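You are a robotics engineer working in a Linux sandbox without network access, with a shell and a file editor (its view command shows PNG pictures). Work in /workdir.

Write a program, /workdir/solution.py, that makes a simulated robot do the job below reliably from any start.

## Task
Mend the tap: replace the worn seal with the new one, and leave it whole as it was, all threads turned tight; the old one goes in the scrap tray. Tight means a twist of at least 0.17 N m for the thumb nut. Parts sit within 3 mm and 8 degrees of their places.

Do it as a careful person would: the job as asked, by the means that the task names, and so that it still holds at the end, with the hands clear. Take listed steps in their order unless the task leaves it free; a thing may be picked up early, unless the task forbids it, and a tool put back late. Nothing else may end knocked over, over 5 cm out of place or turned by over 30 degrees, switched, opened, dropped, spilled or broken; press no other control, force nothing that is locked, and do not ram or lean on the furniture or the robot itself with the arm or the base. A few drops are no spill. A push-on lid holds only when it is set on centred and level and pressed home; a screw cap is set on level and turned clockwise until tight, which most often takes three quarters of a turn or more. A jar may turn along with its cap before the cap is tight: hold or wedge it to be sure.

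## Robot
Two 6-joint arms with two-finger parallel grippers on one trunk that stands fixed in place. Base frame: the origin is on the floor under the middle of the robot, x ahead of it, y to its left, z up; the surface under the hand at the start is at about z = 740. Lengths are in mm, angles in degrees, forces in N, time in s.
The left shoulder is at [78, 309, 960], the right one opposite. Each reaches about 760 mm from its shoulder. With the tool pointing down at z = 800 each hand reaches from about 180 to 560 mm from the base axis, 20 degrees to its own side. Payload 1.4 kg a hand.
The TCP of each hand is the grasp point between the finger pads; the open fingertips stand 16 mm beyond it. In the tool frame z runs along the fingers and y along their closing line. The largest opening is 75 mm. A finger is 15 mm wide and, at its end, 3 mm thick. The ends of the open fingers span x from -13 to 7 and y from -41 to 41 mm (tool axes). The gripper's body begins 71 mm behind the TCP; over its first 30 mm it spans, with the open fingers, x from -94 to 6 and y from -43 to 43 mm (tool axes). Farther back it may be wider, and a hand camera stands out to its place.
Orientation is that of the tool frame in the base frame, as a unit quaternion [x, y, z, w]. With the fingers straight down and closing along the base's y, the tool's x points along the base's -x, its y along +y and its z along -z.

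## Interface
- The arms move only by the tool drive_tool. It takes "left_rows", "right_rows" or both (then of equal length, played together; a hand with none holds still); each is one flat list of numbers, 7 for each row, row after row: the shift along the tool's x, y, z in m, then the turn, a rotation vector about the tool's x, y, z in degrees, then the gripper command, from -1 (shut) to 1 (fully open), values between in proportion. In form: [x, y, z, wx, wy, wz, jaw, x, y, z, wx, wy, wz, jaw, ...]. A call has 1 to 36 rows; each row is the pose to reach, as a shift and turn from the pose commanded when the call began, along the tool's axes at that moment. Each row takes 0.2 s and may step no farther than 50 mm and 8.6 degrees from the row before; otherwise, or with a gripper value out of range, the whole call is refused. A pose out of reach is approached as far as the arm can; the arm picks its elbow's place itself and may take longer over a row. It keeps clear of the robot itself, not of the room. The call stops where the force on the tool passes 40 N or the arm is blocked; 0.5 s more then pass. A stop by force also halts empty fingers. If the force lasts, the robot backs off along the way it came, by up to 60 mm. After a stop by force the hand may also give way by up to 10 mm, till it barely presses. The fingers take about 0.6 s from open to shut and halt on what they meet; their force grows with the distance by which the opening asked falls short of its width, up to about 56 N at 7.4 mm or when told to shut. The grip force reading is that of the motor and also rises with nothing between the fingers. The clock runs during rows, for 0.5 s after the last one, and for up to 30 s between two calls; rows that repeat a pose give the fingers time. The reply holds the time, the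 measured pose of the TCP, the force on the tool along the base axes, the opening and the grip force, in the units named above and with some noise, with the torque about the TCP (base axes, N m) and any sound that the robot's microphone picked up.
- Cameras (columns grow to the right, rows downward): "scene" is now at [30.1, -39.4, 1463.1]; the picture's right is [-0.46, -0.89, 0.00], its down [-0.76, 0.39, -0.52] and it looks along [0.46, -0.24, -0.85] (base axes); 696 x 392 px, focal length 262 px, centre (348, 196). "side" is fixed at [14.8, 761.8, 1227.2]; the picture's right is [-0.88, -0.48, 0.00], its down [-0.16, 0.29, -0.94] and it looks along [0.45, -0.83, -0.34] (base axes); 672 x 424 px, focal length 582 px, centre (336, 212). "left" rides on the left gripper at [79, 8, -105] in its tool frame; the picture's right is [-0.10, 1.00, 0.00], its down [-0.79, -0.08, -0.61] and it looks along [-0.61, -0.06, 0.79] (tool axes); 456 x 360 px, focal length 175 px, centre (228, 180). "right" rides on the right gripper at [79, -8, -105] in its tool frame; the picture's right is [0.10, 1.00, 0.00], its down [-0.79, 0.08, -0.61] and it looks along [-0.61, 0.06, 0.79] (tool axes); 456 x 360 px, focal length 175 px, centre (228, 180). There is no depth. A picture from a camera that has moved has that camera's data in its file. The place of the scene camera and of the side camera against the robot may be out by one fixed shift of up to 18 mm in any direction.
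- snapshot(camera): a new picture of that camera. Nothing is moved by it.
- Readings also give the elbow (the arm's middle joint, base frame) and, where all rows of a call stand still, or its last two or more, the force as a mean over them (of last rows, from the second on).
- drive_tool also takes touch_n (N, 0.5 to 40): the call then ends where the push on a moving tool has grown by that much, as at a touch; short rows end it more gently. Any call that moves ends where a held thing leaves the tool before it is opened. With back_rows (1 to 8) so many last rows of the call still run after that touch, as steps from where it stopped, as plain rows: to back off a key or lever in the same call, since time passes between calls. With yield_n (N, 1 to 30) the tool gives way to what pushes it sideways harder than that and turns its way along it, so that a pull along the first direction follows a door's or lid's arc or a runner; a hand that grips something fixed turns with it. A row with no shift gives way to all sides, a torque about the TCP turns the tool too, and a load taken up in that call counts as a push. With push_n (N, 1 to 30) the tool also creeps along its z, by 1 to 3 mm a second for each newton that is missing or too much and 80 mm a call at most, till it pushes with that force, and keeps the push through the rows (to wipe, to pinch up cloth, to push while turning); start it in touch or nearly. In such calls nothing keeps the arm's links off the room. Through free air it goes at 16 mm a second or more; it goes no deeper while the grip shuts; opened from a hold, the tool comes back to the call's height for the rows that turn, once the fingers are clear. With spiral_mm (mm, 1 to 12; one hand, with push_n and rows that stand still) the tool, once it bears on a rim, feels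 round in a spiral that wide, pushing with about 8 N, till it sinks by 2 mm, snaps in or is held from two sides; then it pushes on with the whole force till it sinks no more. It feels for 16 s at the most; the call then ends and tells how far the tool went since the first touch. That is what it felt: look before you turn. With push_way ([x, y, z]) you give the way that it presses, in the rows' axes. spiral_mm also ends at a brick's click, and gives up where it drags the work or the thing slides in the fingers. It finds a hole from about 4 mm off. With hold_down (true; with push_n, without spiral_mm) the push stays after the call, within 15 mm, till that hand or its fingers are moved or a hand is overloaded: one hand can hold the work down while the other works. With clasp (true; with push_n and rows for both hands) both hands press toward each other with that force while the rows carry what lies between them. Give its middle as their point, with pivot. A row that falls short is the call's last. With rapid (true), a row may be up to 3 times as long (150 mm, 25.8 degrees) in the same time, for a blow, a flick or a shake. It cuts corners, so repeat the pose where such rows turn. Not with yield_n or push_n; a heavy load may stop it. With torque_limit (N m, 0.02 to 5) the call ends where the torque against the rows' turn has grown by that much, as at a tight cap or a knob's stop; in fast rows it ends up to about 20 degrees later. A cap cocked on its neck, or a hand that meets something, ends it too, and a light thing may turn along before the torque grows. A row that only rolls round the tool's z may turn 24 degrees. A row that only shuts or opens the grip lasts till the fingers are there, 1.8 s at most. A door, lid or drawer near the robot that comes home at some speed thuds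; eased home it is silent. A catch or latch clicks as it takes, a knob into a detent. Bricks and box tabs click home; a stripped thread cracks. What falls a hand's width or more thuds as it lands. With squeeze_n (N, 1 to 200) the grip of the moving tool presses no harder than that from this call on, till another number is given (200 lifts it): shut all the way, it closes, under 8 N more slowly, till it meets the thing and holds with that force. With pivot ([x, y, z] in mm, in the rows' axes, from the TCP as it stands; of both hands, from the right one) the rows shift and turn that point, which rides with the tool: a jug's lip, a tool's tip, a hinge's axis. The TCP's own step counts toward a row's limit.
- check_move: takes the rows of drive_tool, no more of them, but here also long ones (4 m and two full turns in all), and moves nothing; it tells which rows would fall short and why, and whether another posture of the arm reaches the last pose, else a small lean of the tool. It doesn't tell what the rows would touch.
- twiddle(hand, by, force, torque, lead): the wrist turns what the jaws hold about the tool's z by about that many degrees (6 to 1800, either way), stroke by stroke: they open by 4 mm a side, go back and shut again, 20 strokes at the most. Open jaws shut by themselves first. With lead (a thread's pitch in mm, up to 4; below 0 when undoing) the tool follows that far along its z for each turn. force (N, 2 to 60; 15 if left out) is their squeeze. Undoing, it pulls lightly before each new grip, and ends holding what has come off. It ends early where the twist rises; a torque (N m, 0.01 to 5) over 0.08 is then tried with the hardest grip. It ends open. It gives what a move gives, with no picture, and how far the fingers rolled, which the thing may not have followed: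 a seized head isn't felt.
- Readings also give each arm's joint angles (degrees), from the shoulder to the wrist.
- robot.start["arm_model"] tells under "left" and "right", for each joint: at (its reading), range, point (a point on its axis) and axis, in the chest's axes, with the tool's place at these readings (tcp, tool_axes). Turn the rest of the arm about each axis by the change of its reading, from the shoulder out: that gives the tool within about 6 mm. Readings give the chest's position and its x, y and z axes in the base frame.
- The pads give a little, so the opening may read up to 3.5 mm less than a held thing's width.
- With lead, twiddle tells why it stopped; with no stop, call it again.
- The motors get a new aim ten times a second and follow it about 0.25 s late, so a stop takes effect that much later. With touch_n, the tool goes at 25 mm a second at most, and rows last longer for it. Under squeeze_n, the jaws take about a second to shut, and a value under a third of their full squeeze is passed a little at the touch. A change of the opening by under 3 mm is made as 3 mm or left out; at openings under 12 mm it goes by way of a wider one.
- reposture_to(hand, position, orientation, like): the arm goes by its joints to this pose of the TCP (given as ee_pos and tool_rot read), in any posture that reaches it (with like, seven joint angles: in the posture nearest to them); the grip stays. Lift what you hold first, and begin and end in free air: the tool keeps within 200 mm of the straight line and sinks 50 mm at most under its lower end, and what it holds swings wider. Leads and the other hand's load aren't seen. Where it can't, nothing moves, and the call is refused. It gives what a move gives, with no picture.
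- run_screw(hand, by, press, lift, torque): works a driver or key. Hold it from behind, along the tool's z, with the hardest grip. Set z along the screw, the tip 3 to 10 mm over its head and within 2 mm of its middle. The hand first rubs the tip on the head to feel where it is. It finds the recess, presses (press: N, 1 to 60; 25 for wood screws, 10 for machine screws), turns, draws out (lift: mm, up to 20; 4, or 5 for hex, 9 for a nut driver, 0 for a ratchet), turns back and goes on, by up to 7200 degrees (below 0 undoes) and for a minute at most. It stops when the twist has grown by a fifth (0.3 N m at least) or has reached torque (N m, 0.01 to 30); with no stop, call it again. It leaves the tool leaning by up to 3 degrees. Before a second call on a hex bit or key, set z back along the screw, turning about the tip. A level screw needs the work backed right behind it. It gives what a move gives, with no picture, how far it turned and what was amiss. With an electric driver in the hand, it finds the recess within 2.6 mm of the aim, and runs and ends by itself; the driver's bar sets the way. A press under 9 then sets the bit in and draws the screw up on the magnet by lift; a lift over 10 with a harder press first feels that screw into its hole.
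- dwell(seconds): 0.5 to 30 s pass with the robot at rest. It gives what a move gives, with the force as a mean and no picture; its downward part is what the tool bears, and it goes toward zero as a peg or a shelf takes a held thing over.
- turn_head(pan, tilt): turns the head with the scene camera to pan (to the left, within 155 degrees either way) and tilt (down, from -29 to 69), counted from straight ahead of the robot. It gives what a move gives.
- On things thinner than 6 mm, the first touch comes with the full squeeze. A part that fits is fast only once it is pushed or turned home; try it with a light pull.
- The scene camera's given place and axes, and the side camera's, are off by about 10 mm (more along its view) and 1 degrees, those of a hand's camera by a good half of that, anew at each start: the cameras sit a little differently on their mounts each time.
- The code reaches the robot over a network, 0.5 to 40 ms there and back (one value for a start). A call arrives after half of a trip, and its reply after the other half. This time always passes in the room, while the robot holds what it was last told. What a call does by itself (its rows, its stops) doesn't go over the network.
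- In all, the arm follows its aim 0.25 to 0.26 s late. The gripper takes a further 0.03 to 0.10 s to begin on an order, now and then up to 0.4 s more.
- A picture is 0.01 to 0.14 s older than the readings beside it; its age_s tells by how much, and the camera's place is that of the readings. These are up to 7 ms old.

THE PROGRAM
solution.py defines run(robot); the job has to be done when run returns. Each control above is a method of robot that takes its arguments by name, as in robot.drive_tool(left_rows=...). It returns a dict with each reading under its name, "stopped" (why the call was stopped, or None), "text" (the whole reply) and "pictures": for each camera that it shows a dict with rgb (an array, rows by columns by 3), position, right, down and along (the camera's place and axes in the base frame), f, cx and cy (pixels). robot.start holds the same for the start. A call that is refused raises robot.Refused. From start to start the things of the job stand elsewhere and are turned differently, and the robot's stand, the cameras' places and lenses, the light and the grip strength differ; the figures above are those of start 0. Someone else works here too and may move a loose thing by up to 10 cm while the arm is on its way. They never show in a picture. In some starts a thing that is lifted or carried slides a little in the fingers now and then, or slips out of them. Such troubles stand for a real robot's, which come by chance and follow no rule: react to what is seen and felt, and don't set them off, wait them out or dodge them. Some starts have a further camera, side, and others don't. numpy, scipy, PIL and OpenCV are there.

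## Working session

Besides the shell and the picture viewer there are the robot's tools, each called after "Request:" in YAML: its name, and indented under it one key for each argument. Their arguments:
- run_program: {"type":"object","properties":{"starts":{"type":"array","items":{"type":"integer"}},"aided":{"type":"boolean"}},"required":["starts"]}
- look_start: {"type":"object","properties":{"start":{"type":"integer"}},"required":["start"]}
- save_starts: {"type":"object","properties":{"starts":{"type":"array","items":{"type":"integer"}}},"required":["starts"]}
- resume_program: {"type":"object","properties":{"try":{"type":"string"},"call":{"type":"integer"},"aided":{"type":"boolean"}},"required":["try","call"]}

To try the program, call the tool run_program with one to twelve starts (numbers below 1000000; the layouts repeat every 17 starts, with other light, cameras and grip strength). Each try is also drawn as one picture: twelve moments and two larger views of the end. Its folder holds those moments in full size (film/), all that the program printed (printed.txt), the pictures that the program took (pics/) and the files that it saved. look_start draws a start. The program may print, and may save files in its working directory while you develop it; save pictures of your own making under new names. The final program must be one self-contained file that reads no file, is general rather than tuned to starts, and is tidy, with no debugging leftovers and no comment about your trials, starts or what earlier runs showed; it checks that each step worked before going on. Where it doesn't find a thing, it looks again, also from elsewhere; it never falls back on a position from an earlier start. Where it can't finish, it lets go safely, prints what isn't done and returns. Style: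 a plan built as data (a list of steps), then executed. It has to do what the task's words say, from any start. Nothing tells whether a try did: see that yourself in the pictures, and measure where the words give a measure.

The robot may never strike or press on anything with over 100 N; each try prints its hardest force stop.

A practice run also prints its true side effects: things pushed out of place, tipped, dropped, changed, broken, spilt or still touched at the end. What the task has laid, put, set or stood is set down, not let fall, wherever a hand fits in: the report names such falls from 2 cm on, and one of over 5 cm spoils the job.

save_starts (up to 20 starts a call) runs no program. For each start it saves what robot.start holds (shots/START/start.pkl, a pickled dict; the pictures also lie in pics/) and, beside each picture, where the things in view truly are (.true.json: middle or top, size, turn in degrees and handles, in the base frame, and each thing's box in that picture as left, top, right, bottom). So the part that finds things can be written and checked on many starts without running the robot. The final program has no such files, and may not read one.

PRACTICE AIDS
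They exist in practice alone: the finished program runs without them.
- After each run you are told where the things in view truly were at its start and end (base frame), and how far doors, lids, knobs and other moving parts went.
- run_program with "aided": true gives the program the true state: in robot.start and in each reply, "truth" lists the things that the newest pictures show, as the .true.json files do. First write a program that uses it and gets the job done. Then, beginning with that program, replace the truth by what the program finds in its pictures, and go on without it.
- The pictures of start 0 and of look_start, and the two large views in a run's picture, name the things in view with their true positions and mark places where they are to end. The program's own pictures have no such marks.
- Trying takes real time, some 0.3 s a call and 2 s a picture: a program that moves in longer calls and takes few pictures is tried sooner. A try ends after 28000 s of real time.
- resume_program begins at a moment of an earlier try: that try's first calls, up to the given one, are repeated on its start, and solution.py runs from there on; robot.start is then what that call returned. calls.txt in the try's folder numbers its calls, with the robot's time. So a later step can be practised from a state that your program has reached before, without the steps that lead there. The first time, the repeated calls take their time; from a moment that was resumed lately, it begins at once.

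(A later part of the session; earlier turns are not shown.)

```bash
cd /workdir && cat src/g_job*
```

```text
# ---------------------------------------------------------------- the job

PITCH = 1.0
THREAD_START = 99.2  # the height at which a nut begins to grip its thread
NUT_GAPE = 34.0
TWIST = 0.33  # N m; the 0.17 that is asked, and room for the joints' friction in the reading
# Where a part is tried when it does not go on, along and across the hand's heading.
SHIFTS = [(0, 0), (1.2, 0), (-1.2, 0), (0, 0.9), (0, -0.9), (2.3, 0), (-2.3, 0),
          *itertools.product((1.2, -1.2, 2.3, -2.3), (0.9, -0.9))]


class Thread:
    """Turning a nut on its stud, a quarter turn at a stroke, with the hand of that side."""

    def __init__(self, rig, nut):
        self.rig, self.nut = rig, nut
        self.arm = rig.left if nut.home[1, 3] > 0 else rig.right
        self.low, self.high = (-82, 8) if self.arm is rig.left else (-8, 82)
        self.yaw = self.hold = None
        self.bend = np.zeros(6)  # how the joints' reading errors change for each degree of a stroke
        self.idle = []  # the twist read while the nut runs freely

    @property
    def height(self):
        return self.nut.place[2, 3]

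    def lean(self, least=26):
        """Lean the hand as its reach needs, and at least so far that it clears the nozzle; gives the tilt."""
        for tilt in range(least, 46, 2):
            self.hold = self.nut.kind.hold(0, tilt)
            yaws = np.linspace(self.low, self.high, 3)
            if self.arm.reaches(*(self.hand(yaw, z) for yaw in yaws for z in (93, 125))):
                return tilt
        raise Trouble(f'the {self.nut.name} is out of reach')

    def hand(self, yaw, z=None):
        """The hand's pose on the nut, when that is at height z."""
        return self.rig.stand.pose @ flat(*self.nut.home[:2, 3], self.height if z is None else z, yaw) @ self.hold

    def measure(self, doubt=0.7):
        """Look where the hand is, and how high the nut is on its stud; gives how well the nut is seen."""
        rig, nut = self.rig, self.nut
        pic = rig.look(self.arm)
        if pic.score < 0.45:
            raise Lost(rig.stand)
        spread = np.diag(np.square([0.3, 0.3, doubt, 0.1, 0.1, 0.01]))
        T, score = rig.locate(nut, pic, rig.view(self.arm), nut.pose, spread)
        if score > 0.5:
            nut.place = flat(*nut.home[:2, 3], T[2, 3])
        return score

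    def centre(self, yaw):
        """Turn the open fingers to a yaw and bring them evenly round the nut."""
        if yaw != self.yaw:
            self.turn(yaw, NUT_GAPE)
        self.measure()
        self.arm.settle(self.hand(yaw), 1.5, 1.5, 4)
        if norm(gap(self.arm.pose, self.hand(yaw))[:3]) > 4.5:
            raise Trouble(f'the fingers do not get round the {self.nut.name}')

    def approach(self, first, last):
        """Bring the open fingers round the nut, and learn the arm's errors along a stroke."""
        self.lean()
        self.yaw = last
        self.rig.travel(self.arm, raised(self.hand(last), 28), NUT_GAPE)
        if self.measure(2.0) < 0.4 and self.measure(4.0) < 0.4:
            raise Lost(self.nut)
        self.arm.settle(raised(self.hand(last), 22), 2.0, 4)
        self.arm.move(self.hand(last), step=6, free=False)
        self.centre(last)
        error = self.arm.error.copy()
        self.centre(first)
        self.bend = (self.arm.error - error) / (first - last)

    def turn(self, yaw, jaw, **options):
        """Set the fingers, then turn the hand about the stud to a yaw; shut fingers aim a little low."""
        arm, path = self.arm, [self.arm.q]
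        for step in np.linspace(self.yaw, yaw, int(abs(yaw - self.yaw) / 11.3) + 2)[1:]:
            q = arm.must_reach(raised(self.hand(step), -1.0 * (jaw == 0)), path[-1])
            path.append(q - self.bend * (step - self.yaw))
        arm.follow([path[1:]], jaw, free=jaw > 0, rapid=True, **options)
        self.rig.state[arm.errors] += self.bend * (yaw - self.yaw)
        self.yaw = yaw

    def stroke(self, first, last, squeeze):
        """Turn the nut, taking a new grip unless the hand is at the first yaw."""
        if self.yaw != first:
            self.turn(first, NUT_GAPE)
            if not self.arm.settle(self.hand(first), 2.2, 1.8, 6, tries=3):
                self.centre(first)
        self.turn(last, 0, squeeze_n=squeeze)
        if self.arm.opening < self.nut.kind.width - 6:
            raise Trouble(f'the fingers missed the {self.nut.name}')
        self.nut.place[2, 3] = np.clip(self.height + PITCH * (last - first) / 360, self.nut.home[2, 3], THREAD_START)

    def pull(self):
        """Pull lightly at the nut; gives whether it came off."""
        arm, before = self.arm, self.arm.pose
        for arm.load in (0.4, 2.5, 5.0):
            arm.move(raised(before, 14), step=5, free=False)
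            if gap(arm.pose, before)[2] > 8:
                self.nut.put(arm.pose @ inv(before) @ self.nut.pose, arm)
                arm.load = self.nut.kind.weight
                return True
        arm.load = 0.0
        arm.move(raised(before, -1), step=5, free=False)
        return False

    def undo(self):
        """Turn the nut off; it ends in the fingers."""
        self.approach(self.low, self.high)
        for count in range(1, 45):
            self.stroke(self.low, self.high, 200)
            lifted = gap(self.arm.pose, self.hand(self.high))[2] > 3.5
            if (lifted or self.height > THREAD_START - 0.1) and self.pull():
                return
            if count % 7 == 0:
                self.centre(self.low)
        raise Trouble(f'the {self.nut.name} does not come off')

    def start(self):
        """Give a held nut, which has just been set on its stud, its first turn."""
        nut, arm = self.nut, self.arm
        hold = inv(nut.place)
        self.hold, self.yaw = flat(0, 0, 0, -yaw_of(hold)) @ hold, self.high
        arm.load = 0.0
        nut.place, nut.holder = flat(*nut.home[:2, 3], THREAD_START), self.rig.stand
        self.stroke(self.high, self.low, nut.kind.squeeze)
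        self.lean()
        self.centre(self.high)

    def run_down(self):
        """Run the nut down with a light grip, which slips once it is seated."""
        for count in range(1, 50):
            self.stroke(self.high, self.low, 25)
            self.idle.append(self.arm.torque[2])
            if count % 7 == 0 or self.height < self.nut.home[2, 3] + 0.1:
                self.centre(self.high)
                if self.height < self.nut.home[2, 3] + 0.5 or self.idle[-1] > np.median(self.idle) + 0.15:
                    return
        raise Trouble(f'the {self.nut.name} does not run down')

    def tighten(self):
        """Turn the nut with the hardest grip, a little at a time, till the twist is there."""
        for _ in range(10):
            for yaw in np.arange(self.high - 7.5, self.low - 1, -7.5):
                self.turn(yaw, 0, squeeze_n=200)
                if self.arm.torque[2] > np.median(self.idle) + TWIST:
                    return
            self.centre(self.high)
        raise Trouble(f'the {self.nut.name} does not get tight')

    def leave(self):
        """Let go, check that the nut is down on the flange, and rise off it."""
        self.arm.grip(NUT_GAPE)
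        self.measure()
        self.arm.move(raised(self.arm.pose, 35), step=8)
        if self.height > self.nut.home[2, 3] + 2:
            raise Trouble(f'the {self.nut.name} is not down on the flange')


class Mender(Hands):
    """The steps of the job. Each may be begun again after trouble, and goes on from what is known by then."""

    def __init__(self, robot):
        super().__init__(robot)
        self.threads = {part: Thread(self, part) for part in self.parts.values() if part.kind is KINDS['nut']}

    def parking(self, part):
        x, y = part.kind.parking
        return {arm: self.spots(part, (x, y * arm.sign))[:25] for arm in self.arms}

    def put_aside(self, part):
        """Set a held part on a free place of the board."""
        arm = part.holder
        goal = self.fitting(part, arm, inv(part.place), self.parking(part)[arm], Relief(self.others(part), 6, -6))
        if goal is None:
            raise Trouble(f'there is no room for the {part.name}')
        self.set_down(part, goal)

    def fetch(self, part, goals, **options):
        """Take a part in such a way that it can be put at one of the goals; gives that goal, or None.

        A part that has fallen over is first stood up again.
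        """
        for _ in range(7):
            tipped = part.tipped
            plan = self.plan_righting(part) if tipped else self.plan(part, goals(), **options)
            if plan is None:
                return None
            if self.take(part, *plan[:2]):
                if not tipped:
                    return plan[2]
                self.set_down(part, plan[2])
        raise Lost(part)

    def bring(self, part, goals, **options):
        """Fetch a part for its goal; where no hand can do that, it is first put where one can."""
        goal = self.fetch(part, goals, **options)
        if goal is None:
            place, holder, stops = part.place, part.holder, []
            for spot in self.spots(part, (-80, -self.board[1, 3]))[:60:3]:
                part.put(spot, None)
                stops += [spot] * (len(stops) < 5 and self.plan(part, goals(), **options) is not None)
            part.place, part.holder = place, holder
            stop = self.fetch(part, lambda: dict.fromkeys(self.arms, stops))
            if stop is not None:
                self.set_down(part, stop)
                goal = self.fetch(part, goals, **options)
        if goal is None:
            raise Trouble(f'the {part.name} is out of reach')
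        return goal

    def insert(self, part, goal):
        """Set a held part on the studs or its seat, turned as at the goal; gives the hand's pose for each height."""
        arm, turns = part.holder, part.kind.turns or 1
        yaw = turns * round(yaw_of(inv(self.stand.pose) @ goal) / turns)

        def hand(z):
            return self.stand.pose @ flat(*part.home[:2, 3], z, yaw) @ inv(part.place)

        self.inspect(part)
        self.travel(arm, hand(part.entry + 14))
        tops = [part.entry + 0.5]
        for shift in SHIFTS:
            aside = pose(rot(yaw_of(arm.pose) * UP)[:, :2] @ shift)
            for _ in range(3):
                self.inspect(part)
                before = arm.pose
                aim = arm.swung(aside @ hand(part.entry), 4)
                aimed = arm.settle(aim, 0.7, 2.0, 0.6 if part.kind.turns else 4, part.place[:3, 3])
                if aimed and norm(gap(arm.pose, before)[:3]) < 4:
                    break
            arm.dip(part.pose[2, 3] - part.entry + part.kind.sink + 6.5)
            self.inspect(part)
            if part.pose[2, 3] < np.mean(tops) - part.kind.sink:
                return hand
            tops.append(min(part.pose[2, 3], part.entry + 3))
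            arm.move(arm.swung(arm.pose, 10), step=4, free=False)
        raise Trouble(f'the {part.name} does not go on')

    def press(self, part, hand):
        """Push a held part home, and harder as long as it is not seen to be there."""
        arm, home, (least, most) = part.holder, part.home[2, 3], part.kind.push
        arm.move(hand(home + 2), step=3, free=False)
        for force in range(0, most + 1, 3):
            arm.load = -force
            try:
                arm.move(hand(home - 2), step=2, free=False)
            except Stopped:
                break
            if force >= least:
                self.inspect(part)
                if part.pose[2, 3] < home + 0.7:
                    break
        self.check_hold(part)
        if part.pose[2, 3] > home + 8:
            raise Trouble(f'the {part.name} jams')

    def seated(self, part):
        return part.holder is self.stand and part.place[2, 3] < part.home[2, 3] + 1.3 + 2.5 * part.kind.play

    # ---- the steps

    def survey(self, _):
        for arm in self.arms:
            arm.reset(self.resting(arm))
        pic, view = self.find_tap()
        unseen = [part for part in (self.tray, self.parts['new seal']) if not self.find(part, pic, view)]
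        for arm in (self.right, self.left):
            self.rest(self.right)
            for place in (-100, arm.sign * 190, 100), (-75, arm.sign * 160, 70), (-60, arm.sign * 220, 70):
                arm.move(hand_pose(place, 0, 10), step=30, turn=8, jaw=WIDEST)
                self.calibrate(arm, self.snapshot(arm.side))
                self.look(arm)
                if arm.mount_score > 0.85 and place[2] < 100:
                    break
        for part in unseen:
            self.lose(part)
            self.seek(part)

    def unscrew(self, nut):
        if nut.holder is self.stand:
            self.threads[nut].undo()
            self.put_aside(nut)
        self.take_off(nut)

    def take_off(self, part):
        if part.tipped or part.pose[2, 3] > 8:
            goal = self.fetch(part, lambda: self.parking(part))
            if goal is None:
                raise Trouble(f'there is no way to put the {part.name} aside')
            self.set_down(part, goal)

    def scrap(self, part):
        if part.holder is not self.tray:
            goal = self.bring(part, lambda: dict.fromkeys(self.arms, [raised(self.tray.pose, TRAY_FLOOR)]),
                              tilts=range(10, 31, 5), ignore=self.tray)
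            arm, goal = part.holder, inv(self.tray.pose) @ goal
            self.hover(arm, raised(self.tray.pose @ goal, 45) @ inv(part.place))
            while self.observe(self.tray, arm, 5) > 15:
                goal = self.fitting(part, arm, inv(part.place), [raised(self.tray.pose, TRAY_FLOOR)],
                                    Relief(self.others(part, self.tray), 6, -6))
                if goal is None:
                    raise Trouble('the tray has been moved away')
                self.hover(arm, raised(goal, 45) @ inv(part.place))
                goal = inv(self.tray.pose) @ goal
            self.set_down(part, self.tray.pose @ goal, self.tray)

    def mount(self, part):
        if not self.seated(part):
            homes = [part.home @ flat(0, 0, 0, yaw) for yaw in range(0, 360, part.kind.turns or 360)]
            goal = self.bring(part, lambda: dict.fromkeys(self.arms, [self.stand.pose @ home for home in homes]))
            arm, home = part.holder, part.home[2, 3]
            hand = self.insert(part, goal)
            self.press(part, hand)
            part.put(hand(home) @ part.place, arm)
            self.release(part, self.stand, home + 0.7)
            self.observe(part, arm, 1)
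            if not self.seated(part):
                raise Trouble(f'the {part.name} does not go home')
        part.place[2, 3] = part.home[2, 3]

    def screw(self, nut):
        thread = self.threads[nut]
        if nut.holder is self.stand:
            thread.approach(thread.high, thread.low)
        else:
            goal = self.bring(nut, lambda: {thread.arm: [self.stand.pose @ nut.home]}, tilts=[thread.lean(18)],
                              yaws=[yaw_of(self.stand.pose) + thread.high], ignore=self.parts['flange'])
            self.insert(nut, goal)
            thread.start()
        thread.run_down()
        thread.tighten()
        thread.leave()

    def stand_clear(self, _):
        for arm in self.arms:
            self.rest(arm)

    # ---- trouble

    def recover(self, trouble, part):
        """Get both hands clear and empty, and look anew for what is lost and for the part that gave trouble."""
        for arm in self.arms:
            self.withdraw(arm)
        if isinstance(trouble, Lost) and trouble.part is self.stand:
            self.find_tap()
        elif isinstance(trouble, Lost) and not trouble.part.gripped:
            self.lose(trouble.part)
        if part is not None and part.holder is None:
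            self.lose(part)
        for lost in list(self.lost):
            self.seek(lost)
        for load in filter(None, map(self.load_of, self.arms)):
            self.put_aside(load)

    def attempt(self, action, name):
        """Do a step of the plan, beginning it again after trouble; gives whether it is done."""
        part, trouble = self.parts.get(name), None
        for _ in range(6):
            try:
                if trouble:
                    self.recover(trouble, part)
                getattr(self, action)(part)
                return True
            except (Trouble, self.robot.Refused) as caught:
                trouble = caught
                print(f'{describe(action, name)}: {trouble}')
        return False

    def give_up(self):
        """Put down what is held and get the hands clear, as far as that can be done."""
        for arm in self.arms:
            try:
                self.withdraw(arm)
                if self.load_of(arm):
                    self.put_aside(self.load_of(arm))
                self.rest(arm)
            except (Trouble, self.robot.Refused) as trouble:
                print(f'clearing the {arm.side} hand: {trouble}')


PLAN = [
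    ('survey', None),
    ('unscrew', 'left nut'),
    ('unscrew', 'right nut'),
    ('take_off', 'flange'),
    ('take_off', 'body'),
    ('scrap', 'worn seal'),
    ('mount', 'new seal'),
    ('mount', 'body'),
    ('mount', 'flange'),
    ('screw', 'left nut'),
    ('screw', 'right nut'),
    ('stand_clear', None),
]


def describe(action, name):
    return action.replace('_', ' ') + (f' the {name}' if name else '')


def run(robot):
    mender = Mender(robot)
    for done, step in enumerate(PLAN):
        if not mender.attempt(*step):
            mender.give_up()
            print('Not done: ' + ', '.join(describe(*step) for step in PLAN[done:]))
            return
    print('The tap is mended.')
```

```bash
cd /workdir && cat dev/hooks.py dev/ed.py dev/sum.sh dev/blob.sh build.sh dev/lim.py; ls dev
```

```text
# ======== dev hooks
import pickle, time, base64, traceback
np.set_printoptions(suppress=True, linewidth=220, precision=2)
LOG, RAW = [], []
class Spy:
    def __init__(s, robot): s.r = robot; s.start = robot.start; s.Refused = robot.Refused; s.last = robot.start; s.truth = robot.start.get('truth'); s.n = 0; s.time = robot.start.get('time', 0)
    def __getattr__(s, name):
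        f = getattr(s.r, name)
        def call(**kw):
            r = f(**kw); s.n += 1
            if name != 'snapshot': s.last = r; s.time = r.get('time', s.time)
            if 'truth' in r: s.truth = r['truth']
            if r.get('stopped'): print('   STOPPED', s.n, r['stopped'])
            for l in r['text'].split('\n'):
                if name != 'snapshot' and not l.startswith(('time', 'left', 'right', 'chest', 'head', 'stop')): print('   TEXT', s.n, l)
            return r
        return call
def say(rig, *a): print(f'[{rig.robot.n} {rig.robot.time:.0f}s]', *a)
TRUE = {'left nut': 'thumb nut', 'right nut': 'thumb nut', 'flange': 'nozzle flange', 'body': 'valve body', 'stand': 'tap stand', 'tray': 'scrap tray'}
def true_of(rig, part, T):
    c = [t for t in rig.robot.truth or [] if t['name'] == TRUE.get(part.name, part.name)]
    b = [t for t in (rig.robot.truth or []) + (rig.robot.start.get('truth') or []) if t['name'] == 'green parts board']
    if not c or not b or T is None: return ''
    mid = {'body': (-5.5, -16, 17), 'flange': (0, 0, 29), 'stand': (0, 0, 52), 'tray': (0, 0, 14)}.get(part.name, (0, 0, 8 if 'nut' in part.name else 6))
    d = min(((np.array(t['centre']) - b[0]['centre'] - (0, 0, 6) - apply(T, mid), t) for t in c), key=lambda x: norm(x[0]))
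    return f"true-est {d[0].round(1)} yaw {d[1]['yaw'] + 90:.0f} tilt {d[1]['tilt']}"
def wrap(cls, name, after):
    f = getattr(cls, name)
    def g(self, *a, **k):
        pre = self.pose if isinstance(self, Arm) else a[0].pose if a and isinstance(a[0], Arm) else None
        n0 = getattr(self, 'robot', None) and self.robot.n
        r = f(self, *a, **k); after(self, r, pre, n0, *a, **k); return r
    setattr(cls, name, g)
def keep(rig, side, pic, view, tag):
    arm = getattr(rig, side, rig.left)
    LOG.append(dict(tag=tag, n=rig.robot.n, side=side, rgb=pic.rgb, read=pic.read, focal=pic.focal, centre=pic.centre, view=view, mount=arm.mount, opening=arm.opening, q=arm.q.copy(), state=rig.state.copy(),
                    parts={k: p.pose.copy() for k, p in rig.parts.items() if p.place is not None}, truth=rig.robot.truth, hands={a.side: (a.pose, a.opening) for a in (rig.left, rig.right)}))
FITS = []
def on_look(rig, pic, pre, n0, arm):
    keep(rig, arm.side, pic, rig.view(arm), STEP[0])
    say(rig, f'look#{len(LOG) - 1}', arm.side[0], 'jump', gap(arm.pose, pre)[:3].round(1), ' '.join(FITS), 'stand', rig.state[16:].round(1)); FITS.clear()
def on_locate(rig, r, pre, n0, part, pic, view, guess, spread, *m):
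    if sys._getframe(2).f_code.co_name == 'search': return
    T, score = r
    if LOG and LOG[-1]['rgb'] is pic.rgb: LOG[-1]['parts'][part.name] = T
    say(rig, '  ', part.name, T[:3, 3].round(1), rotvec(T).round(1), 'moved', gap(T, guess)[:3].round(1), 'score', round(score, 2), true_of(rig, part, T))
def on_search(rig, r, pre, n0, part, pic, view, rests=None): say(rig, 'SEARCH', sys._getframe(2).f_code.co_name, part.name, r[1] is not None and (r[1][:3, 3].round(1), 'lean', int(lean_of(r[1])), 'to', int(np.degrees(np.arctan2(r[1][1, 2], r[1][0, 2])))), round(r[0], 2), true_of(rig, part, r[1]))
def on_settle(arm, r, pre, n0, goal, within, height, yaw=2, point=(0, 0, 0), **k):
    o = pose(point); arm.robot.n > n0 and say(arm.rig, '   settle', r, arm.robot.n - n0, 'from', gap(pre @ o, goal @ o)[:3].round(1), 'to', gap(arm.pose @ o, goal @ o).round(1))
def on_move(arm, r, pre, n0, *poses, **k): say(arm.rig, '   move', arm.side[0], poses[-1][:3, 3].round(0), 'miss', gap(arm.pose, poses[-1]).round(1), 'F', arm.force, 'load', arm.load)
def on_send(arm, r, pre, n0, commands, jaw=None, **o):
    if arm.robot.time > globals().get('LIMIT', 2200): raise SystemError('too long')
    RAW.append(dict(side=arm.side, n=arm.robot.n, cmds=np.array(commands), q=arm.q.copy(), way=arm.way.copy(), force=arm.force, torque=arm.torque, opening=arm.opening, trail=arm.trail.copy(), load=arm.load, pose=arm.pose))
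def on_play(th, r, pre, n0, yaw, jaw, **o):
    a = th.arm; say(th.rig, '   stroke' if jaw == 0 else '   back', gap(a.pose, th.hand(yaw)).round(1), a.opening, a.robot.last[a.side + '_grip_force'], 'Tz', a.torque[2], 'z', round(th.nut.place[2, 3], 1), 'yaw', yaw)
def on_plan(rig, r, pre, n0, part, *a, **k): say(rig, 'PLAN', part.name, r and (r[0].side, 'yaw', round(yaw_of(part.pose @ r[1])), 'tilt', round(180 - lean_of(r[1])), 'goal', r[2][:3, 3], round(yaw_of(r[2])), 'hand yaw', round(yaw_of(r[2] @ r[1]))))
import sys
STEP = ['']
wrap(Rig, 'look', on_look); wrap(Rig, 'locate', on_locate); wrap(Rig, 'search', on_search); wrap(Arm, 'settle', on_settle); wrap(Arm, 'move', on_move); wrap(Arm, 'send', on_send); wrap(Thread, 'turn', on_play); wrap(Hands, 'plan', on_plan); wrap(Mender, 'recover', lambda rig, r, pre, n0, t, p: say(rig, 'RECOVERED', t))
wrap(Rig, 'sight', lambda rig, f, pre, n0, pic, arm, part, loose: FITS.append(f"{part.name[0] if part else 'b'}{f.score:.2f}/{f.count}"))
wrap(Hands, 'plan_righting', lambda rig, r, pre, n0, part: say(rig, 'RIGHTING', part.name, int(lean_of(part.pose)), r and (r[0].side, 'tilts', round(180 - lean_of(part.pose @ r[1])), round(180 - lean_of(r[2] @ r[1])), 'goal', r[2][:3, 3], 'lean', round(lean_of(r[2])))))
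wrap(Hands, 'seek', lambda rig, r, pre, n0, part: say(rig, 'FOUND', part.name, part.pose[:3, 3], 'lean', int(lean_of(part.pose)), part.holder and part.holder.name, true_of(rig, part, part.pose)))
wrap(Arm, 'grip', lambda arm, r, pre, n0, jaw, **k: say(arm.rig, '   grip', jaw, arm.opening, arm.robot.last[arm.side + '_grip_force'], 'shift', gap(arm.pose, pre)[:3].round(1)))
wrap(Arm, 'dip', lambda arm, r, pre, n0, d: say(arm.rig, '   DIP', round(d, 1), gap(arm.pose, pre).round(1), 'F', arm.force))
wrap(Rig, 'calibrate', lambda rig, f, pre, n0, arm, pic: (keep(rig, arm.side, pic, rig.view(arm), 'cal'), say(rig, 'mount', gap(inv(arm.mount_read) @ arm.mount, np.eye(4)), round(f, 2))))
wrap(Hands, 'overview', lambda rig, r, pre, n0, *a, **k: (keep(rig, 'scene', r[0], r[1], 'overview'), say(rig, 'overview', (r[0].read @ r[1])[:3, 3], rotvec(r[0].read @ r[1]))))
def checkpoint(rig, k):
    S = dict(k=k, state=rig.state, spread=rig.spread, n=rig.robot.n, arms={a.side: {k: v for k, v in vars(a).items() if k not in ('rig', 'robot')} for a in (rig.left, rig.right)},
             threads={p.name: {k: v for k, v in vars(t).items() if k not in ('rig', 'nut', 'arm')} for p, t in rig.threads.items()},
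             parts={k: dict(place=p.place, holder=p.holder and (getattr(p.holder, 'side', None) or p.holder.name)) for k, p in rig.parts.items()}, start={k: v for k, v in rig.robot.start.items()if k != 'pictures'})
    pickle.dump(S, open(f'ck_{k}.pkl', 'wb'))
def restore(spy):
    S = pickle.loads(base64.b64decode(BLOB)); Arm0 = Arm.__init__
    def init(a, rig, side, index): vars(a).update(dict(stale=False, trusted=S['arms'][side]['trail'].copy()), **S['arms'][side]); a.rig, a.robot = rig, rig.robot
    Arm.__init__ = init; spy.start = S['start']; rig = Mender(spy); spy.n = S['n']; rig.spread = S['spread']; rig.believe(S['state'])
    for k, d in S['parts'].items():
        if k != 'stand': rig.parts[k].place, rig.parts[k].holder = d['place'], d['holder'] and getattr(rig, d['holder'])
    for p, t in rig.threads.items(): vars(t).update({k: v for k, v in S['threads'][p.name].items() if k not in ('low', 'high')})
    return rig, S['k']
def run(robot):
    spy = Spy(robot); t0 = time.time()
    rig, first = restore(spy) if 'BLOB' in globals() else (Mender(spy), 0)
    try:
        for k, (action, name) in list(enumerate(PLAN))[first:globals().get('LAST', 99)]:
            checkpoint(rig, k); STEP[0] = f'{action} {name}'; say(rig, '=====', k, action, name, 'real', round(time.time() - t0))
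            if not rig.attempt(action, name): rig.give_up(); print('Not done', action, name); break
        checkpoint(rig, k + 1)
        if 'extra' in globals(): extra(rig)
    except Exception: print(traceback.format_exc()[-700:])
    finally:
        pickle.dump(LOG, open('log.pkl', 'wb')); pickle.dump(RAW, open('raw.pkl', 'wb')); say(rig, 'END real', round(time.time() - t0)); print(' ' * 3000 + '.')
def sub(path, old, new, count=1):
    s = open(path).read()
    assert s.count(old) >= 1, (path, old)
    open(path, 'w').write(s.replace(old, new, count))
def block(path, start, end, new):
    s = open(path).read()
    a = s.index(start); b = s.index(end, a + 1) if end else len(s)
    open(path, 'w').write(s[:a] + new + s[b:])
A, B, C, D, E, F, G = ('/workdir/src/' + n + '.py' for n in ('a_geo', 'b_shapes', 'c_vision', 'd_arm', 'e_rig', 'f_hands', 'g_job'))
H = '/workdir/dev/hooks.py'
#!/bin/bash
# sum.sh NNN : troubles, dips and times per start
for d in /workdir/runs/$1_start*; do echo "== $(basename $d) $(grep END $d/printed.txt | cut -c1-40) dips: $(awk '/=====/{if(n)printf "%d ",n; n=0} /DIP/{n++} END{if(n)printf "%d",n}' $d/printed.txt)"; grep -n -E "TEXT [0-9]+ [^s]|^(survey|unscrew|take off|scrap|mount|screw|stand clear|clearing|Not done|\w*Error|Trouble|Lost)" $d/printed.txt | cut -c1-${2:-130} | head -${3:-9}; done
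#!/bin/bash
# blob.sh runs/NNN/ck_x.pkl -> dev/blob.py
echo "BLOB = '$(base64 -w0 $1)'" > /workdir/dev/blob.py
python3 -c "import pickle;print('call', pickle.load(open('$1','rb'))['n'])"
#!/bin/bash
# usage: build.sh extra files...
cd /workdir; cat src/[a-z]_*.py "$@" > solution.py; python3 -m py_compile solution.py
LIMIT=1800
blob.py
blob.sh
bundle.py
common.py
d1.py
d2.py
dbg.py
dims.py
e1.py
ed.py
exp1.py
exp2.py
exp3.py
exp4.py
exp5.py
geo.py
hooks.py
kin.py
kin2.py
lib0.py
lim.py
load.py
mont.py
moved.py
r2.py
r3.py
raw.py
replay.py
show.py
sum.sh
t1.py
t10.py
t11.py
t12.py
t13.py
t14.py
t15.py
t16.py
t17.py
t18.py
t19.py
t2.py
t20.py
t21.py
t22.py
t23.py
t24.py
t25.py
t26.py
t3.py
t4.py
t5.py
t6.py
t7.py
v1.pkl
x1.py
x2.py
z2.py
zoom.py
```

```bash
cd /workdir && grep -n "=====" runs/023_start53/printed.txt; awk '/===== 9 /,/===== 10 /' runs/023_start53/printed.txt | cut -c1-170 | grep -v "   back" | head -130
```

```text
1:[0 0s] ===== 0 survey None real 0
20:[18 22s] ===== 1 unscrew left nut real 41
130:[117 240s] ===== 2 unscrew right nut real 607
220:[199 427s] ===== 3 take_off flange real 1001
255:[226 462s] ===== 4 take_off body real 1057
289:[257 511s] ===== 5 scrap worn seal real 1126
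327:[290 556s] ===== 6 mount new seal real 1182
379:[335 615s] ===== 7 mount body real 1278
452:[412 706s] ===== 8 mount flange real 1422
500:[450 755s] ===== 9 screw left nut real 1524
630:[585 1033s] ===== 10 screw right nut real 2116
750:[698 1275s] ===== 11 stand_clear None real 2648
[450 755s] ===== 9 screw left nut real 1524
[450 755s] PLAN left nut ('left', 'yaw', -29, 'tilt', 18, 'goal', array([-0.4 , 44.69, 93.  ]), -1, 'hand yaw', 8)
[451 757s]    move r [  1.  -1. 168.] miss [ 0.4  0.2 -3.  -0.1  0.3  0. ] F [-11.2  -5.6  -3. ] load 0.0
[452 761s]    move r [-178. -330.  216.] miss [ 2.5 -1.7  1.  -0.3 -0.2 -0.2] F [ 4.9 -1.3  2. ] load 0.0
[453 765s]    move l [-90. 183.  78.] miss [-0.5 -2.8 -2.1 -0.2  0.2  0. ] F [-6.1  5.4 -0.2] load 0.0
[454 765s] look#97 l jump [ 1.7 -4.6  6.2] b0.98/121 s0.90/235 f0.00/5 stand [-0.1 -1.4  0.4]
[454 765s]    left nut [-90.  182.4   0.1] [  0.    0.  -37.8] moved [-0.  -0.2 -0. ] score 0.97 true-est [ 0.  -0.4 -0.1] yaw 50 tilt 0
[455 768s]    move l [-90. 182.  30.] miss [-1.4  0.7 -1.3  0.1  0.1 -0.2] F [0.2 0.2 2.7] load 0.0
[456 768s] look#98 l jump [ 1.1  0.6 -0.5] b0.98/110 s0.79/147 f0.00/0 stand [-0.1 -1.5  0.4]
[456 768s]    left nut [-90.2 181.8   0.1] [ -0.    0.  -37.8] moved [-0.2 -0.6  0. ] score 1.0 true-est [ 0.2  0.2 -0.1] yaw 50 tilt 0
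[457 769s]    move l [-90. 182.  17.] miss [-1.4  0.8 -1.3  0.2  0.3  0.3] F [1.6 1.1 4.3] load 0.0
[458 769s] look#99 l jump [ 0.2 -0.2 -0.2] b0.90/97 s0.80/103 f0.00/0 stand [-0.1 -1.5  0.4]
[458 769s]    left nut [-90.1 181.7   0.1] [ -0.    0.  -37.8] moved [ 0.1 -0.1  0.1] score 0.95 true-est [ 0.1  0.3 -0.1] yaw 50 tilt 0
[459 771s]    settle True 1 from [-3.2  1.7 -1.3] to [-0.9  0.5 -1.2  0.3  0.2  0.3]
[461 773s]    settle True 2 from [ 1.  -0.6  2.6] to [-0.3 -0.  -0.1  0.1  0.   0.2]
[463 775s]    grip 0 23.5 43.5 shift [-0.2  0.1 -0. ]
[464 775s] look#100 l jump [ 0.7 -0.1  0.2] b0.96/98 s0.91/126 f0.00/0 stand [-0.2 -1.4  0.4]
[464 775s]    left nut [-90.1 181.7   0.1] [  0.1   0.2 -37.7] moved [-0.6  0.3 -0. ] score 0.98 true-est [ 1.   0.3 -0.1] yaw 50 tilt 0
[465 777s]    move l [-90. 182.  33.] miss [-1.1  0.6  0.7  0.1  0.2 -0. ] F [-1.9  0.3 -4.6] load 0.4
[466 778s]    move l [-90. 182.  37.] miss [-0.   0.3  0.7  0.1  0.2 -0. ] F [-1.6  1.4 -5. ] load 0.4
[467 778s] look#101 l jump [ 0.8 -0.3  0.9] b0.97/110 s0.94/185 f0.00/0 stand [-0.2 -1.5  0.4]
[467 778s]    left nut [-89.4 181.7  25.7] [  0.2   0.4 -37.8] moved [-0.1 -0.  -0. ] score 1.0 true-est [0.3 0.3 0.3] yaw 50 tilt 0
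[468 780s]    move l [-89. 182.  89.] miss [ 1.6 -0.8  0.6 -0.  -0.1 -0.1] F [ 0.8 -0.4 -4.2] load 0.4
[469 783s]    move l [ -0.  45. 131.] miss [-0.4 -1.1 -1.6 -0.   0.1  0.1] F [-5.4  5.7 -0.8] load 0.4
[470 783s] look#102 l jump [-4.7 -5.6 -3.8] b0.84/70 s0.92/246 f0.97/169 stand [-0.1 -1.4  0.4]
[470 783s]    left nut [ -5.7  37.8 112.6] [ 0.1  0.3 -0.5] moved [-0.  -0.1 -0. ] score 0.96 true-est [-1.4  2.2 -0.6] yaw 87 tilt 0
[476 790s]    settle False 6 from [-5.9 -6.3  4.7] to [ 0.3 -0.3  4.3 -0.8  0.8  4.7]
[477 790s] look#103 l jump [0.9 0.6 0.6] b1.00/56 s0.91/255 f0.92/180 stand [ 0.  -1.4  0.4]
[477 790s]    left nut [  1.5  44.4 112.8] [-1.1  0.4  4.2] moved [-0.  0. -0.] score 1.0 true-est [-1.5  1.4  0.2] yaw 91 tilt 1
[480 794s]    settle True 3 from [1.1 0.3 4.9] to [ 0.   0.2 -0.9 -0.3  1.6  2.4]
[481 794s] look#104 l jump [ 0.3 -0.2  0.8] b1.00/55 s0.94/248 f0.90/176 stand [ 0.2 -1.4  0.4]
[481 794s]    left nut [  0.6  44.1 107.8] [-0.7  1.2  1.8] moved [-0.  0.  0.] score 0.94 true-est [-1.8  1.8  0.2] yaw 89 tilt 1
[487 801s]    settle False 6 from [ 0.2  0.  -0.1] to [-0.2  0.2  0.5 -0.4  1.6  2.7]
[488 802s]    DIP 13.4 [ 0.   0.3 -9.7  0.5  0.5  0. ] F [-5.   3.7  0.4]
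[489 802s] look#105 l jump [ 0.3 -0.2  0.4] b1.00/52 s0.91/252 f0.90/171 stand [ 0.3 -1.4  0.4]
[489 802s]    left nut [ 0.4 44.5 99.1] [-0.2  1.7  2.2] moved [-0. -0. -0.] score 0.96 true-est [-1.6  1.5 -0.1] yaw 89 tilt 0
[490 805s]    stroke [-3.3 -0.9 -0.4 -0.2  0.3 -0.1] 23.3 43.9 Tz 0.11 z 99.2 yaw -82
[492 809s] look#106 l jump [ 0.5 -1.1  0. ] b1.00/51 s0.87/273 f0.90/160 l0.94/67 stand [ 0.4 -1.4  0.5]
[492 809s]    left nut [ 0.  44.6 99.1] [0.  0.  0.5] moved [ 0.  -0.   0.2] score 0.94 true-est [-1.   1.4 -0.1] yaw -5 tilt 0
[493 813s]    stroke [-3.5 -1.3 -1.6  0.4  0.4 -0.5] 23.8 20.9 Tz 0.09 z 99.1 yaw -82
[495 817s]    settle True 1 from [ 0.5  0.5 -1.9] to [ 0.8  0.4 -1.4  0.1  0.3 -0.2]
[496 820s]    stroke [-3.4 -1.2 -2.4  0.6  0.2 -0.3] 23.8 21.3 Tz 0.1 z 98.9 yaw -82
[498 826s]    stroke [-3.7  0.7 -0.4  0.9  0.8 -0.2] 23.8 21.1 Tz 0.1 z 98.6 yaw -82
[500 832s]    stroke [-3.6 -1.4 -2.   0.4  0.5 -0.5] 23.8 21.0 Tz 0.16 z 98.4 yaw -82
[502 839s]    stroke [-3.4 -2.4 -1.   0.5  0.3 -0.4] 23.5 21.2 Tz 0.1 z 98.1 yaw -82
[505 845s]    settle True 2 from [-1.   0.9 -2.4] to [ 0.7 -0.9  0.1 -0.  -0.1  0.7]
[506 848s]    stroke [-3.6 -1.3 -0.8  0.2  0.1 -0.3] 23.8 21.3 Tz 0.12 z 97.9 yaw -82
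[510 854s]    settle False 3 from [ 1.  -1.3  2.4] to [ 1.8 -1.9  3.4 -0.5 -0.4  0. ]
[511 854s] look#107 l jump [ 0.  -0.1 -0.1] b1.00/52 s0.88/267 f0.89/161 l0.94/66 stand [ 0.5 -1.4  0.5]
[511 854s]    left nut [ 0.1 44.6 97.7] [-0.   0.   0.5] moved [0.  0.  0.1] score 0.94 true-est [-1.1  1.4 -0.7] yaw 172 tilt 0
[513 857s]    settle True 2 from [ 1.7 -2.   3.2] to [-0.9  0.6 -0.9  0.2  0.1 -0.5]
[514 860s]    stroke [-3.3 -1.4 -1.9  0.4  0.2 -0.5] 23.8 21.3 Tz 0.09 z 97.7 yaw -82
[516 863s] look#108 l jump [0.  0.  0.4] b1.00/52 s0.88/270 f0.87/162 l0.94/66 stand [ 0.5 -1.5  0.5]
[516 863s]    left nut [ 0.1 44.5 97.5] [0.  0.  0.5] moved [ 0.  -0.   0.1] score 0.94 true-est [-1.1  1.5 -0.5] yaw 82 tilt 0
[522 870s]    settle False 6 from [0.7 0.2 2.7] to [ 0.9 -0.2  3.7 -0.4 -0.4 -0.1]
[523 874s]    stroke [-3.6 -1.8  2.5 -0.1  0.4  0.1] 23.5 21.5 Tz 0.11 z 97.5 yaw -82
[525 878s]    settle True 1 from [-0.3 -0.8 -2. ] to [-0.1 -0.5 -1.1  0.4  0.1 -0.5]
[526 882s]    stroke [-3.8 -1.1 -1.5  0.5  0.4 -0.5] 23.8 21.1 Tz 0.1 z 97.3 yaw -82
[528 888s]    stroke [-3.6 -0.7 -1.6  0.8  0.4 -0.3] 23.8 21.5 Tz 0.11 z 97.0 yaw -82
[530 894s]    stroke [-3.6 -1.9  0.4  0.1  0.4 -0.4] 23.5 20.3 Tz 0.12 z 96.8 yaw -82
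[532 898s]    settle True 1 from [-0.3  1.1 -2.8] to [ 0.5  0.8  0.4 -0.1  0.1  0.1]
[533 902s]    stroke [-3.7 -1.7 -0.3  0.2  0.2 -0.1] 23.5 21.9 Tz 0.16 z 96.5 yaw -82
[535 908s]    stroke [-3.7 -1.4 -1.9  0.   0.2 -0.5] 23.5 26.6 Tz 0.1 z 96.3 yaw -82
[537 915s]    stroke [-4.  -1.  -1.4 -0.   0.1 -0.7] 23.5 26.5 Tz 0.06 z 96.0 yaw -82
[539 918s] look#109 l jump [ 0.1  0.1 -0.1] b1.00/51 s0.90/276 f0.92/156 l0.97/67 stand [ 0.6 -1.5  0.5]
[539 918s]    left nut [ 0.2 44.5 95.8] [0.  0.  0.5] moved [ 0. -0.  0.] score 0.97 true-est [-1.2  1.5 -0.8] yaw 167 tilt 0
[540 922s]    stroke [-4.1  0.5 -1.6  0.5  0.6 -0. ] 23.8 21.4 Tz 0.1 z 95.8 yaw -82
[542 928s]    stroke [-3.6 -2.1 -0.4  0.2  0.5 -0.5] 23.5 21.0 Tz 0.08 z 95.6 yaw -82
[544 935s]    stroke [-4.  -0.9  0.2  0.1  0.3 -0.3] 23.8 20.8 Tz 0.11 z 95.3 yaw -82
[546 942s]    stroke [-3.9 -1.5 -1.3  0.3  0.2 -0.1] 23.8 20.7 Tz 0.11 z 95.1 yaw -82
[548 948s]    stroke [-4.  -0.  -1.1  1.   0.5 -0.1] 23.5 26.5 Tz 0.14 z 94.8 yaw -82
[550 954s]    stroke [-3.7 -1.8 -1.1  0.1  0.2 -0.3] 23.5 21.3 Tz 0.09 z 94.6 yaw -82
[552 960s]    stroke [-3.7 -2.7 -1.   0.2  0.2 -0.3] 23.5 21.8 Tz 0.08 z 94.3 yaw -82
[554 964s] look#110 l jump [ 0.2 -0.2  0.4] b1.00/50 s0.91/272 f0.91/151 l0.98/60 stand [ 0.7 -1.6  0.5]
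[554 964s]    left nut [ 0.3 44.5 94.2] [-0.   0.   0.5] moved [0.  0.  0.1] score 0.98 true-est [-1.3  1.5 -1.2] yaw 261 tilt 0
[555 968s]    stroke [-3.7 -1.  -0.7  0.7  0.2 -0.5] 23.8 26.7 Tz 0.14 z 94.2 yaw -82
[557 974s]    stroke [-3.5 -0.5 -2.2  0.7  1.   0.2] 23.8 20.9 Tz 0.24 z 93.9 yaw -82
[559 980s]    stroke [-3.3 -2.2 -0.7  0.1  0.9  0.7] 24.0 23.1 Tz 0.27 z 93.7 yaw -82
[561 987s]    stroke [-3.7 -2.6 -1.3  0.1  0.8  0.8] 24.0 26.9 Tz 0.31 z 93.4 yaw -82
[563 993s]    stroke [-3.5 -2.9 -0.8 -0.1  0.6  0.8] 24.0 21.5 Tz 0.24 z 93.2 yaw -82
[565 996s] look#111 l jump [-0.2 -0.2  0.1] b1.00/51 s0.88/274 f0.95/150 l0.97/60 stand [ 0.7 -1.6  0.5]
[565 996s]    left nut [ 0.3 44.3 93.5] [0.  0.  0.5] moved [ 0.1 -0.   0.5] score 0.97 true-est [-1.4  1.7 -0.5] yaw 64 tilt 0
[566 997s]    settle True 1 from [-0.8  0.3 -1.7] to [-0.2  0.   0.2  0.  -0.1 -0.1]
[567 1001s]    stroke [-4.1 -1.5 -0.4  0.2  0.7  0.9] 24.0 21.5 Tz 0.29 z 93.5 yaw -82
[570 1006s]    settle True 2 from [-1.4  0.6 -2.2] to [-0.5  0.3 -0.5  0.2 -0.3 -0.7]
[571 1009s]    stroke [-4.1 -1.8 -2.5  0.   1.   0.6] 24.0 21.0 Tz 0.26 z 93.3 yaw -82
[573 1012s] look#112 l jump [ 0.3 -0.   0.8] b1.00/50 s0.88/274 f0.93/151 l0.93/60 stand [ 0.8 -1.7  0.5]
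[573 1012s]    left nut [ 0.4 44.3 93.5] [0.  0.  0.5] moved [ 0.1 -0.   0.5] score 0.93 true-est [-1.4  1.7 -0.5] yaw 64 tilt 0
[574 1014s]    settle True 1 from [-1.   1.8 -1.6] to [-0.3  0.9 -0.6  0.1  0.4  0.6]
[575 1017s]    stroke [-3.6 -2.1 -1.7 -0.   0.9  0.6] 24.0 21.6 Tz 0.26 z 93.5 yaw -82
[577 1023s]    stroke [-3.7 -2.3 -1.8  0.1  0.8  0.8] 24.0 21.3 Tz 0.27 z 93.3 yaw -82
[579 1026s] look#113 l jump [ 0.3 -0.2  0. ] b1.00/51 s0.85/275 f0.95/151 l0.95/60 stand [ 0.9 -1.7  0.6]
[579 1026s]    left nut [ 0.5 44.2 93.5] [0.  0.  0.6] moved [ 0.1 -0.   0.5] score 0.95 true-est [-1.5  1.8 -0.5] yaw 63 tilt 0
[580 1028s]    settle True 1 from [-1.2 -0.3 -1.8] to [-0.6 -0.2 -0.9 -0.1 -0.3 -0.1]
[581 1029s]    stroke [-0.2 -0.2 -1.6 -0.4 -0.1  2.3] 23.8 55.2 Tz 0.51 z 93.5 yaw 0.5
[583 1031s]    grip 34.0 33.8 0.0 shift [-0.  0. -0.]
[584 1031s] look#114 l jump [-0.3 -0.   0.1] b1.00/51 s0.90/277 f0.88/148 l0.97/59 stand [ 0.9 -1.8  0.5]
[584 1031s]    left nut [ 0.5 44.1 93.6] [0.  0.  0.5] moved [ 0.  -0.1  0.1] score 0.97 true-est [-1.5  1.9 -0.6] yaw 60 tilt 0
[585 1033s]    move l [ -0.  44. 140.] miss [ 1.2 -1.   4.8 -0.2 -0.2 -0. ] F [ 0.5  0.7 -2.7] load 0.0
[585 1033s] ===== 10 screw right nut real 2116
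```

```bash
cd /workdir && cat dev/show.py dev/raw.py dev/r3.py dev/t15.py; ls runs/023_start53
```

```text
# show.py run cols scale crop overlay(0/1) idx...
from load import *
log = getlog(sys.argv[1]); cols = int(sys.argv[2]); scale = int(sys.argv[3]); crop = tuple(map(int, sys.argv[4].split(','))); ov = int(sys.argv[5])
if len(sys.argv) == 6: print([(i, e['n'], e['tag']) for i, e in enumerate(log)])
else: grid([draw(topic(e), overlay(e) if ov else [], scale, crop, f"{i} n{e['n']} {e['tag']}", flip=e['side'] != 'scene') for i in map(int, sys.argv[6:]) for e in [log[i]]], cols)
from load import *
n, _, k = sys.argv[1].partition('_'); side = sys.argv[2]; a, b = int(sys.argv[3]), int(sys.argv[4])
R = pickle.load(open(glob.glob(f'/workdir/runs/{int(n):03d}_start{k}*/raw.pkl')[0], 'rb'))
for r in R:
    if r['side'][0] == side and a <= r['n'] <= b:
        print(r['n'], 'q', r['q'].round(1), 'cmd-q', (r['cmds'][-1] - r['q']).round(2), 'way', r['way'].astype(int), *(['sag', r['trail'][:, 0].round(2), 'fr', r['trail'][:, 1].round(2)] if len(sys.argv) > 5 else []))
from t15 import *
run, side, a, b = sys.argv[1], sys.argv[2], int(sys.argv[3]), int(sys.argv[4])
raw = pickle.load(open(f'/workdir/runs/{int(run.split("_")[0]):03d}_start{run.split("_")[1]}/raw.pkl', 'rb'))
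log = getlog(run); prev = None
for r in raw:
    if r['side'][0] != side: continue
    if a <= r['n'] <= b:
        print(r['n'], 'way', r['way'].astype(int), 'dq', (r['q'] - prev['q']).round(1), 'cmd-q', (r['cmds'][-1] - r['q']).round(2), 'sag', r['trail'][:3, 0].round(2), 'fr', r['trail'][:4, 1].round(2), 'give', r['trail'][1, 2].round(1), 'p', r['pose'][:3, 3].round(1))
        if len(sys.argv) > 5:
            e = [e for e in log if e['n'] <= r['n']][-1]; m = rig_of(e, int(run[3:])); arm = m.left if side == 'l' else m.right
            for c in r['cmds']: print('      ', (c - prev['q']).round(2), arm.pose_at(c)[:3, 3].round(1))
    prev = r
# t15.py : rest hypotheses on logged pictures
from load import *
import time
class R:
    def __init__(s, start): s.start = start
def rig_of(e, k):
    m = Mender(R(pickle.load(open(f"/workdir/shots/{k % 17}/start.pkl", 'rb'))))
    m.believe(e['state'].copy())
    for a in m.arms:
        T, a.opening = e['hands'][a.side]; a.q = a.joints(T)
        if a.side == e['side']: a.q, a.mount = e['q'].copy(), e['mount']
        if a.q is None: a.q = a.joints(inv(m.board) @ m.resting(a))
    for name, p in m.parts.items():
        if name == 'stand': continue
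        T = e['parts'].get(name); p.holder, p.place = None, T
        if T is not None and p.home is not None and norm((inv(m.stand.pose) @ T - p.home)[:2, 3]) < 3 and T[2, 3] > 40: p.put(T, m.stand)
    return m
def by_tip(m, part, pic, view):
    out = []
    for tip in part.kind.rests:
        s, T = m.search(part, pic, view, [tip])
        out.append(f'{norm(tip):.0f}:{s:.2f}@{apply(T, (0, 0, 8)).round(0) if s else ""}')
    return out
if __name__ == '__main__':
  for run, name, idx in (('22_44', 'right nut', [109, 111, 110]), ('20_33', 'right nut', [25, 28, 29, 30]), ('22_43', 'right nut', [128, 129]), ('22_35', 'left nut', None), ('22_46', 'right nut', None), ('22_50', 'left nut', None), ('22_41', 'left nut', None)):
    log = getlog(run)
    idx = idx or [i for i, e in enumerate(log) if e['tag'] == 'screw ' + name][:2]
    for i in idx:
        e = log[i]; m = rig_of(e, int(run[3:])); t0 = time.time(); p = m.parts[name]
        print(run, i, e['side'], 'blots', [(b.point(8)[:2].round(0), round(b.area)) for b in m.blots(topic(e), e['view'], p)], '\n    ', *by_tip(m, p, topic(e), e['view']), f'{time.time() - t0:.1f}s')
calls.txt
ck_0.pkl
ck_1.pkl
ck_10.pkl
ck_11.pkl
ck_12.pkl
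ck_2.pkl
ck_3.pkl
ck_4.pkl
ck_5.pkl
ck_6.pkl
ck_7.pkl
ck_8.pkl
ck_9.pkl
film
film.png
log.pkl
pics
printed.txt
raw.pkl
solution.py
```

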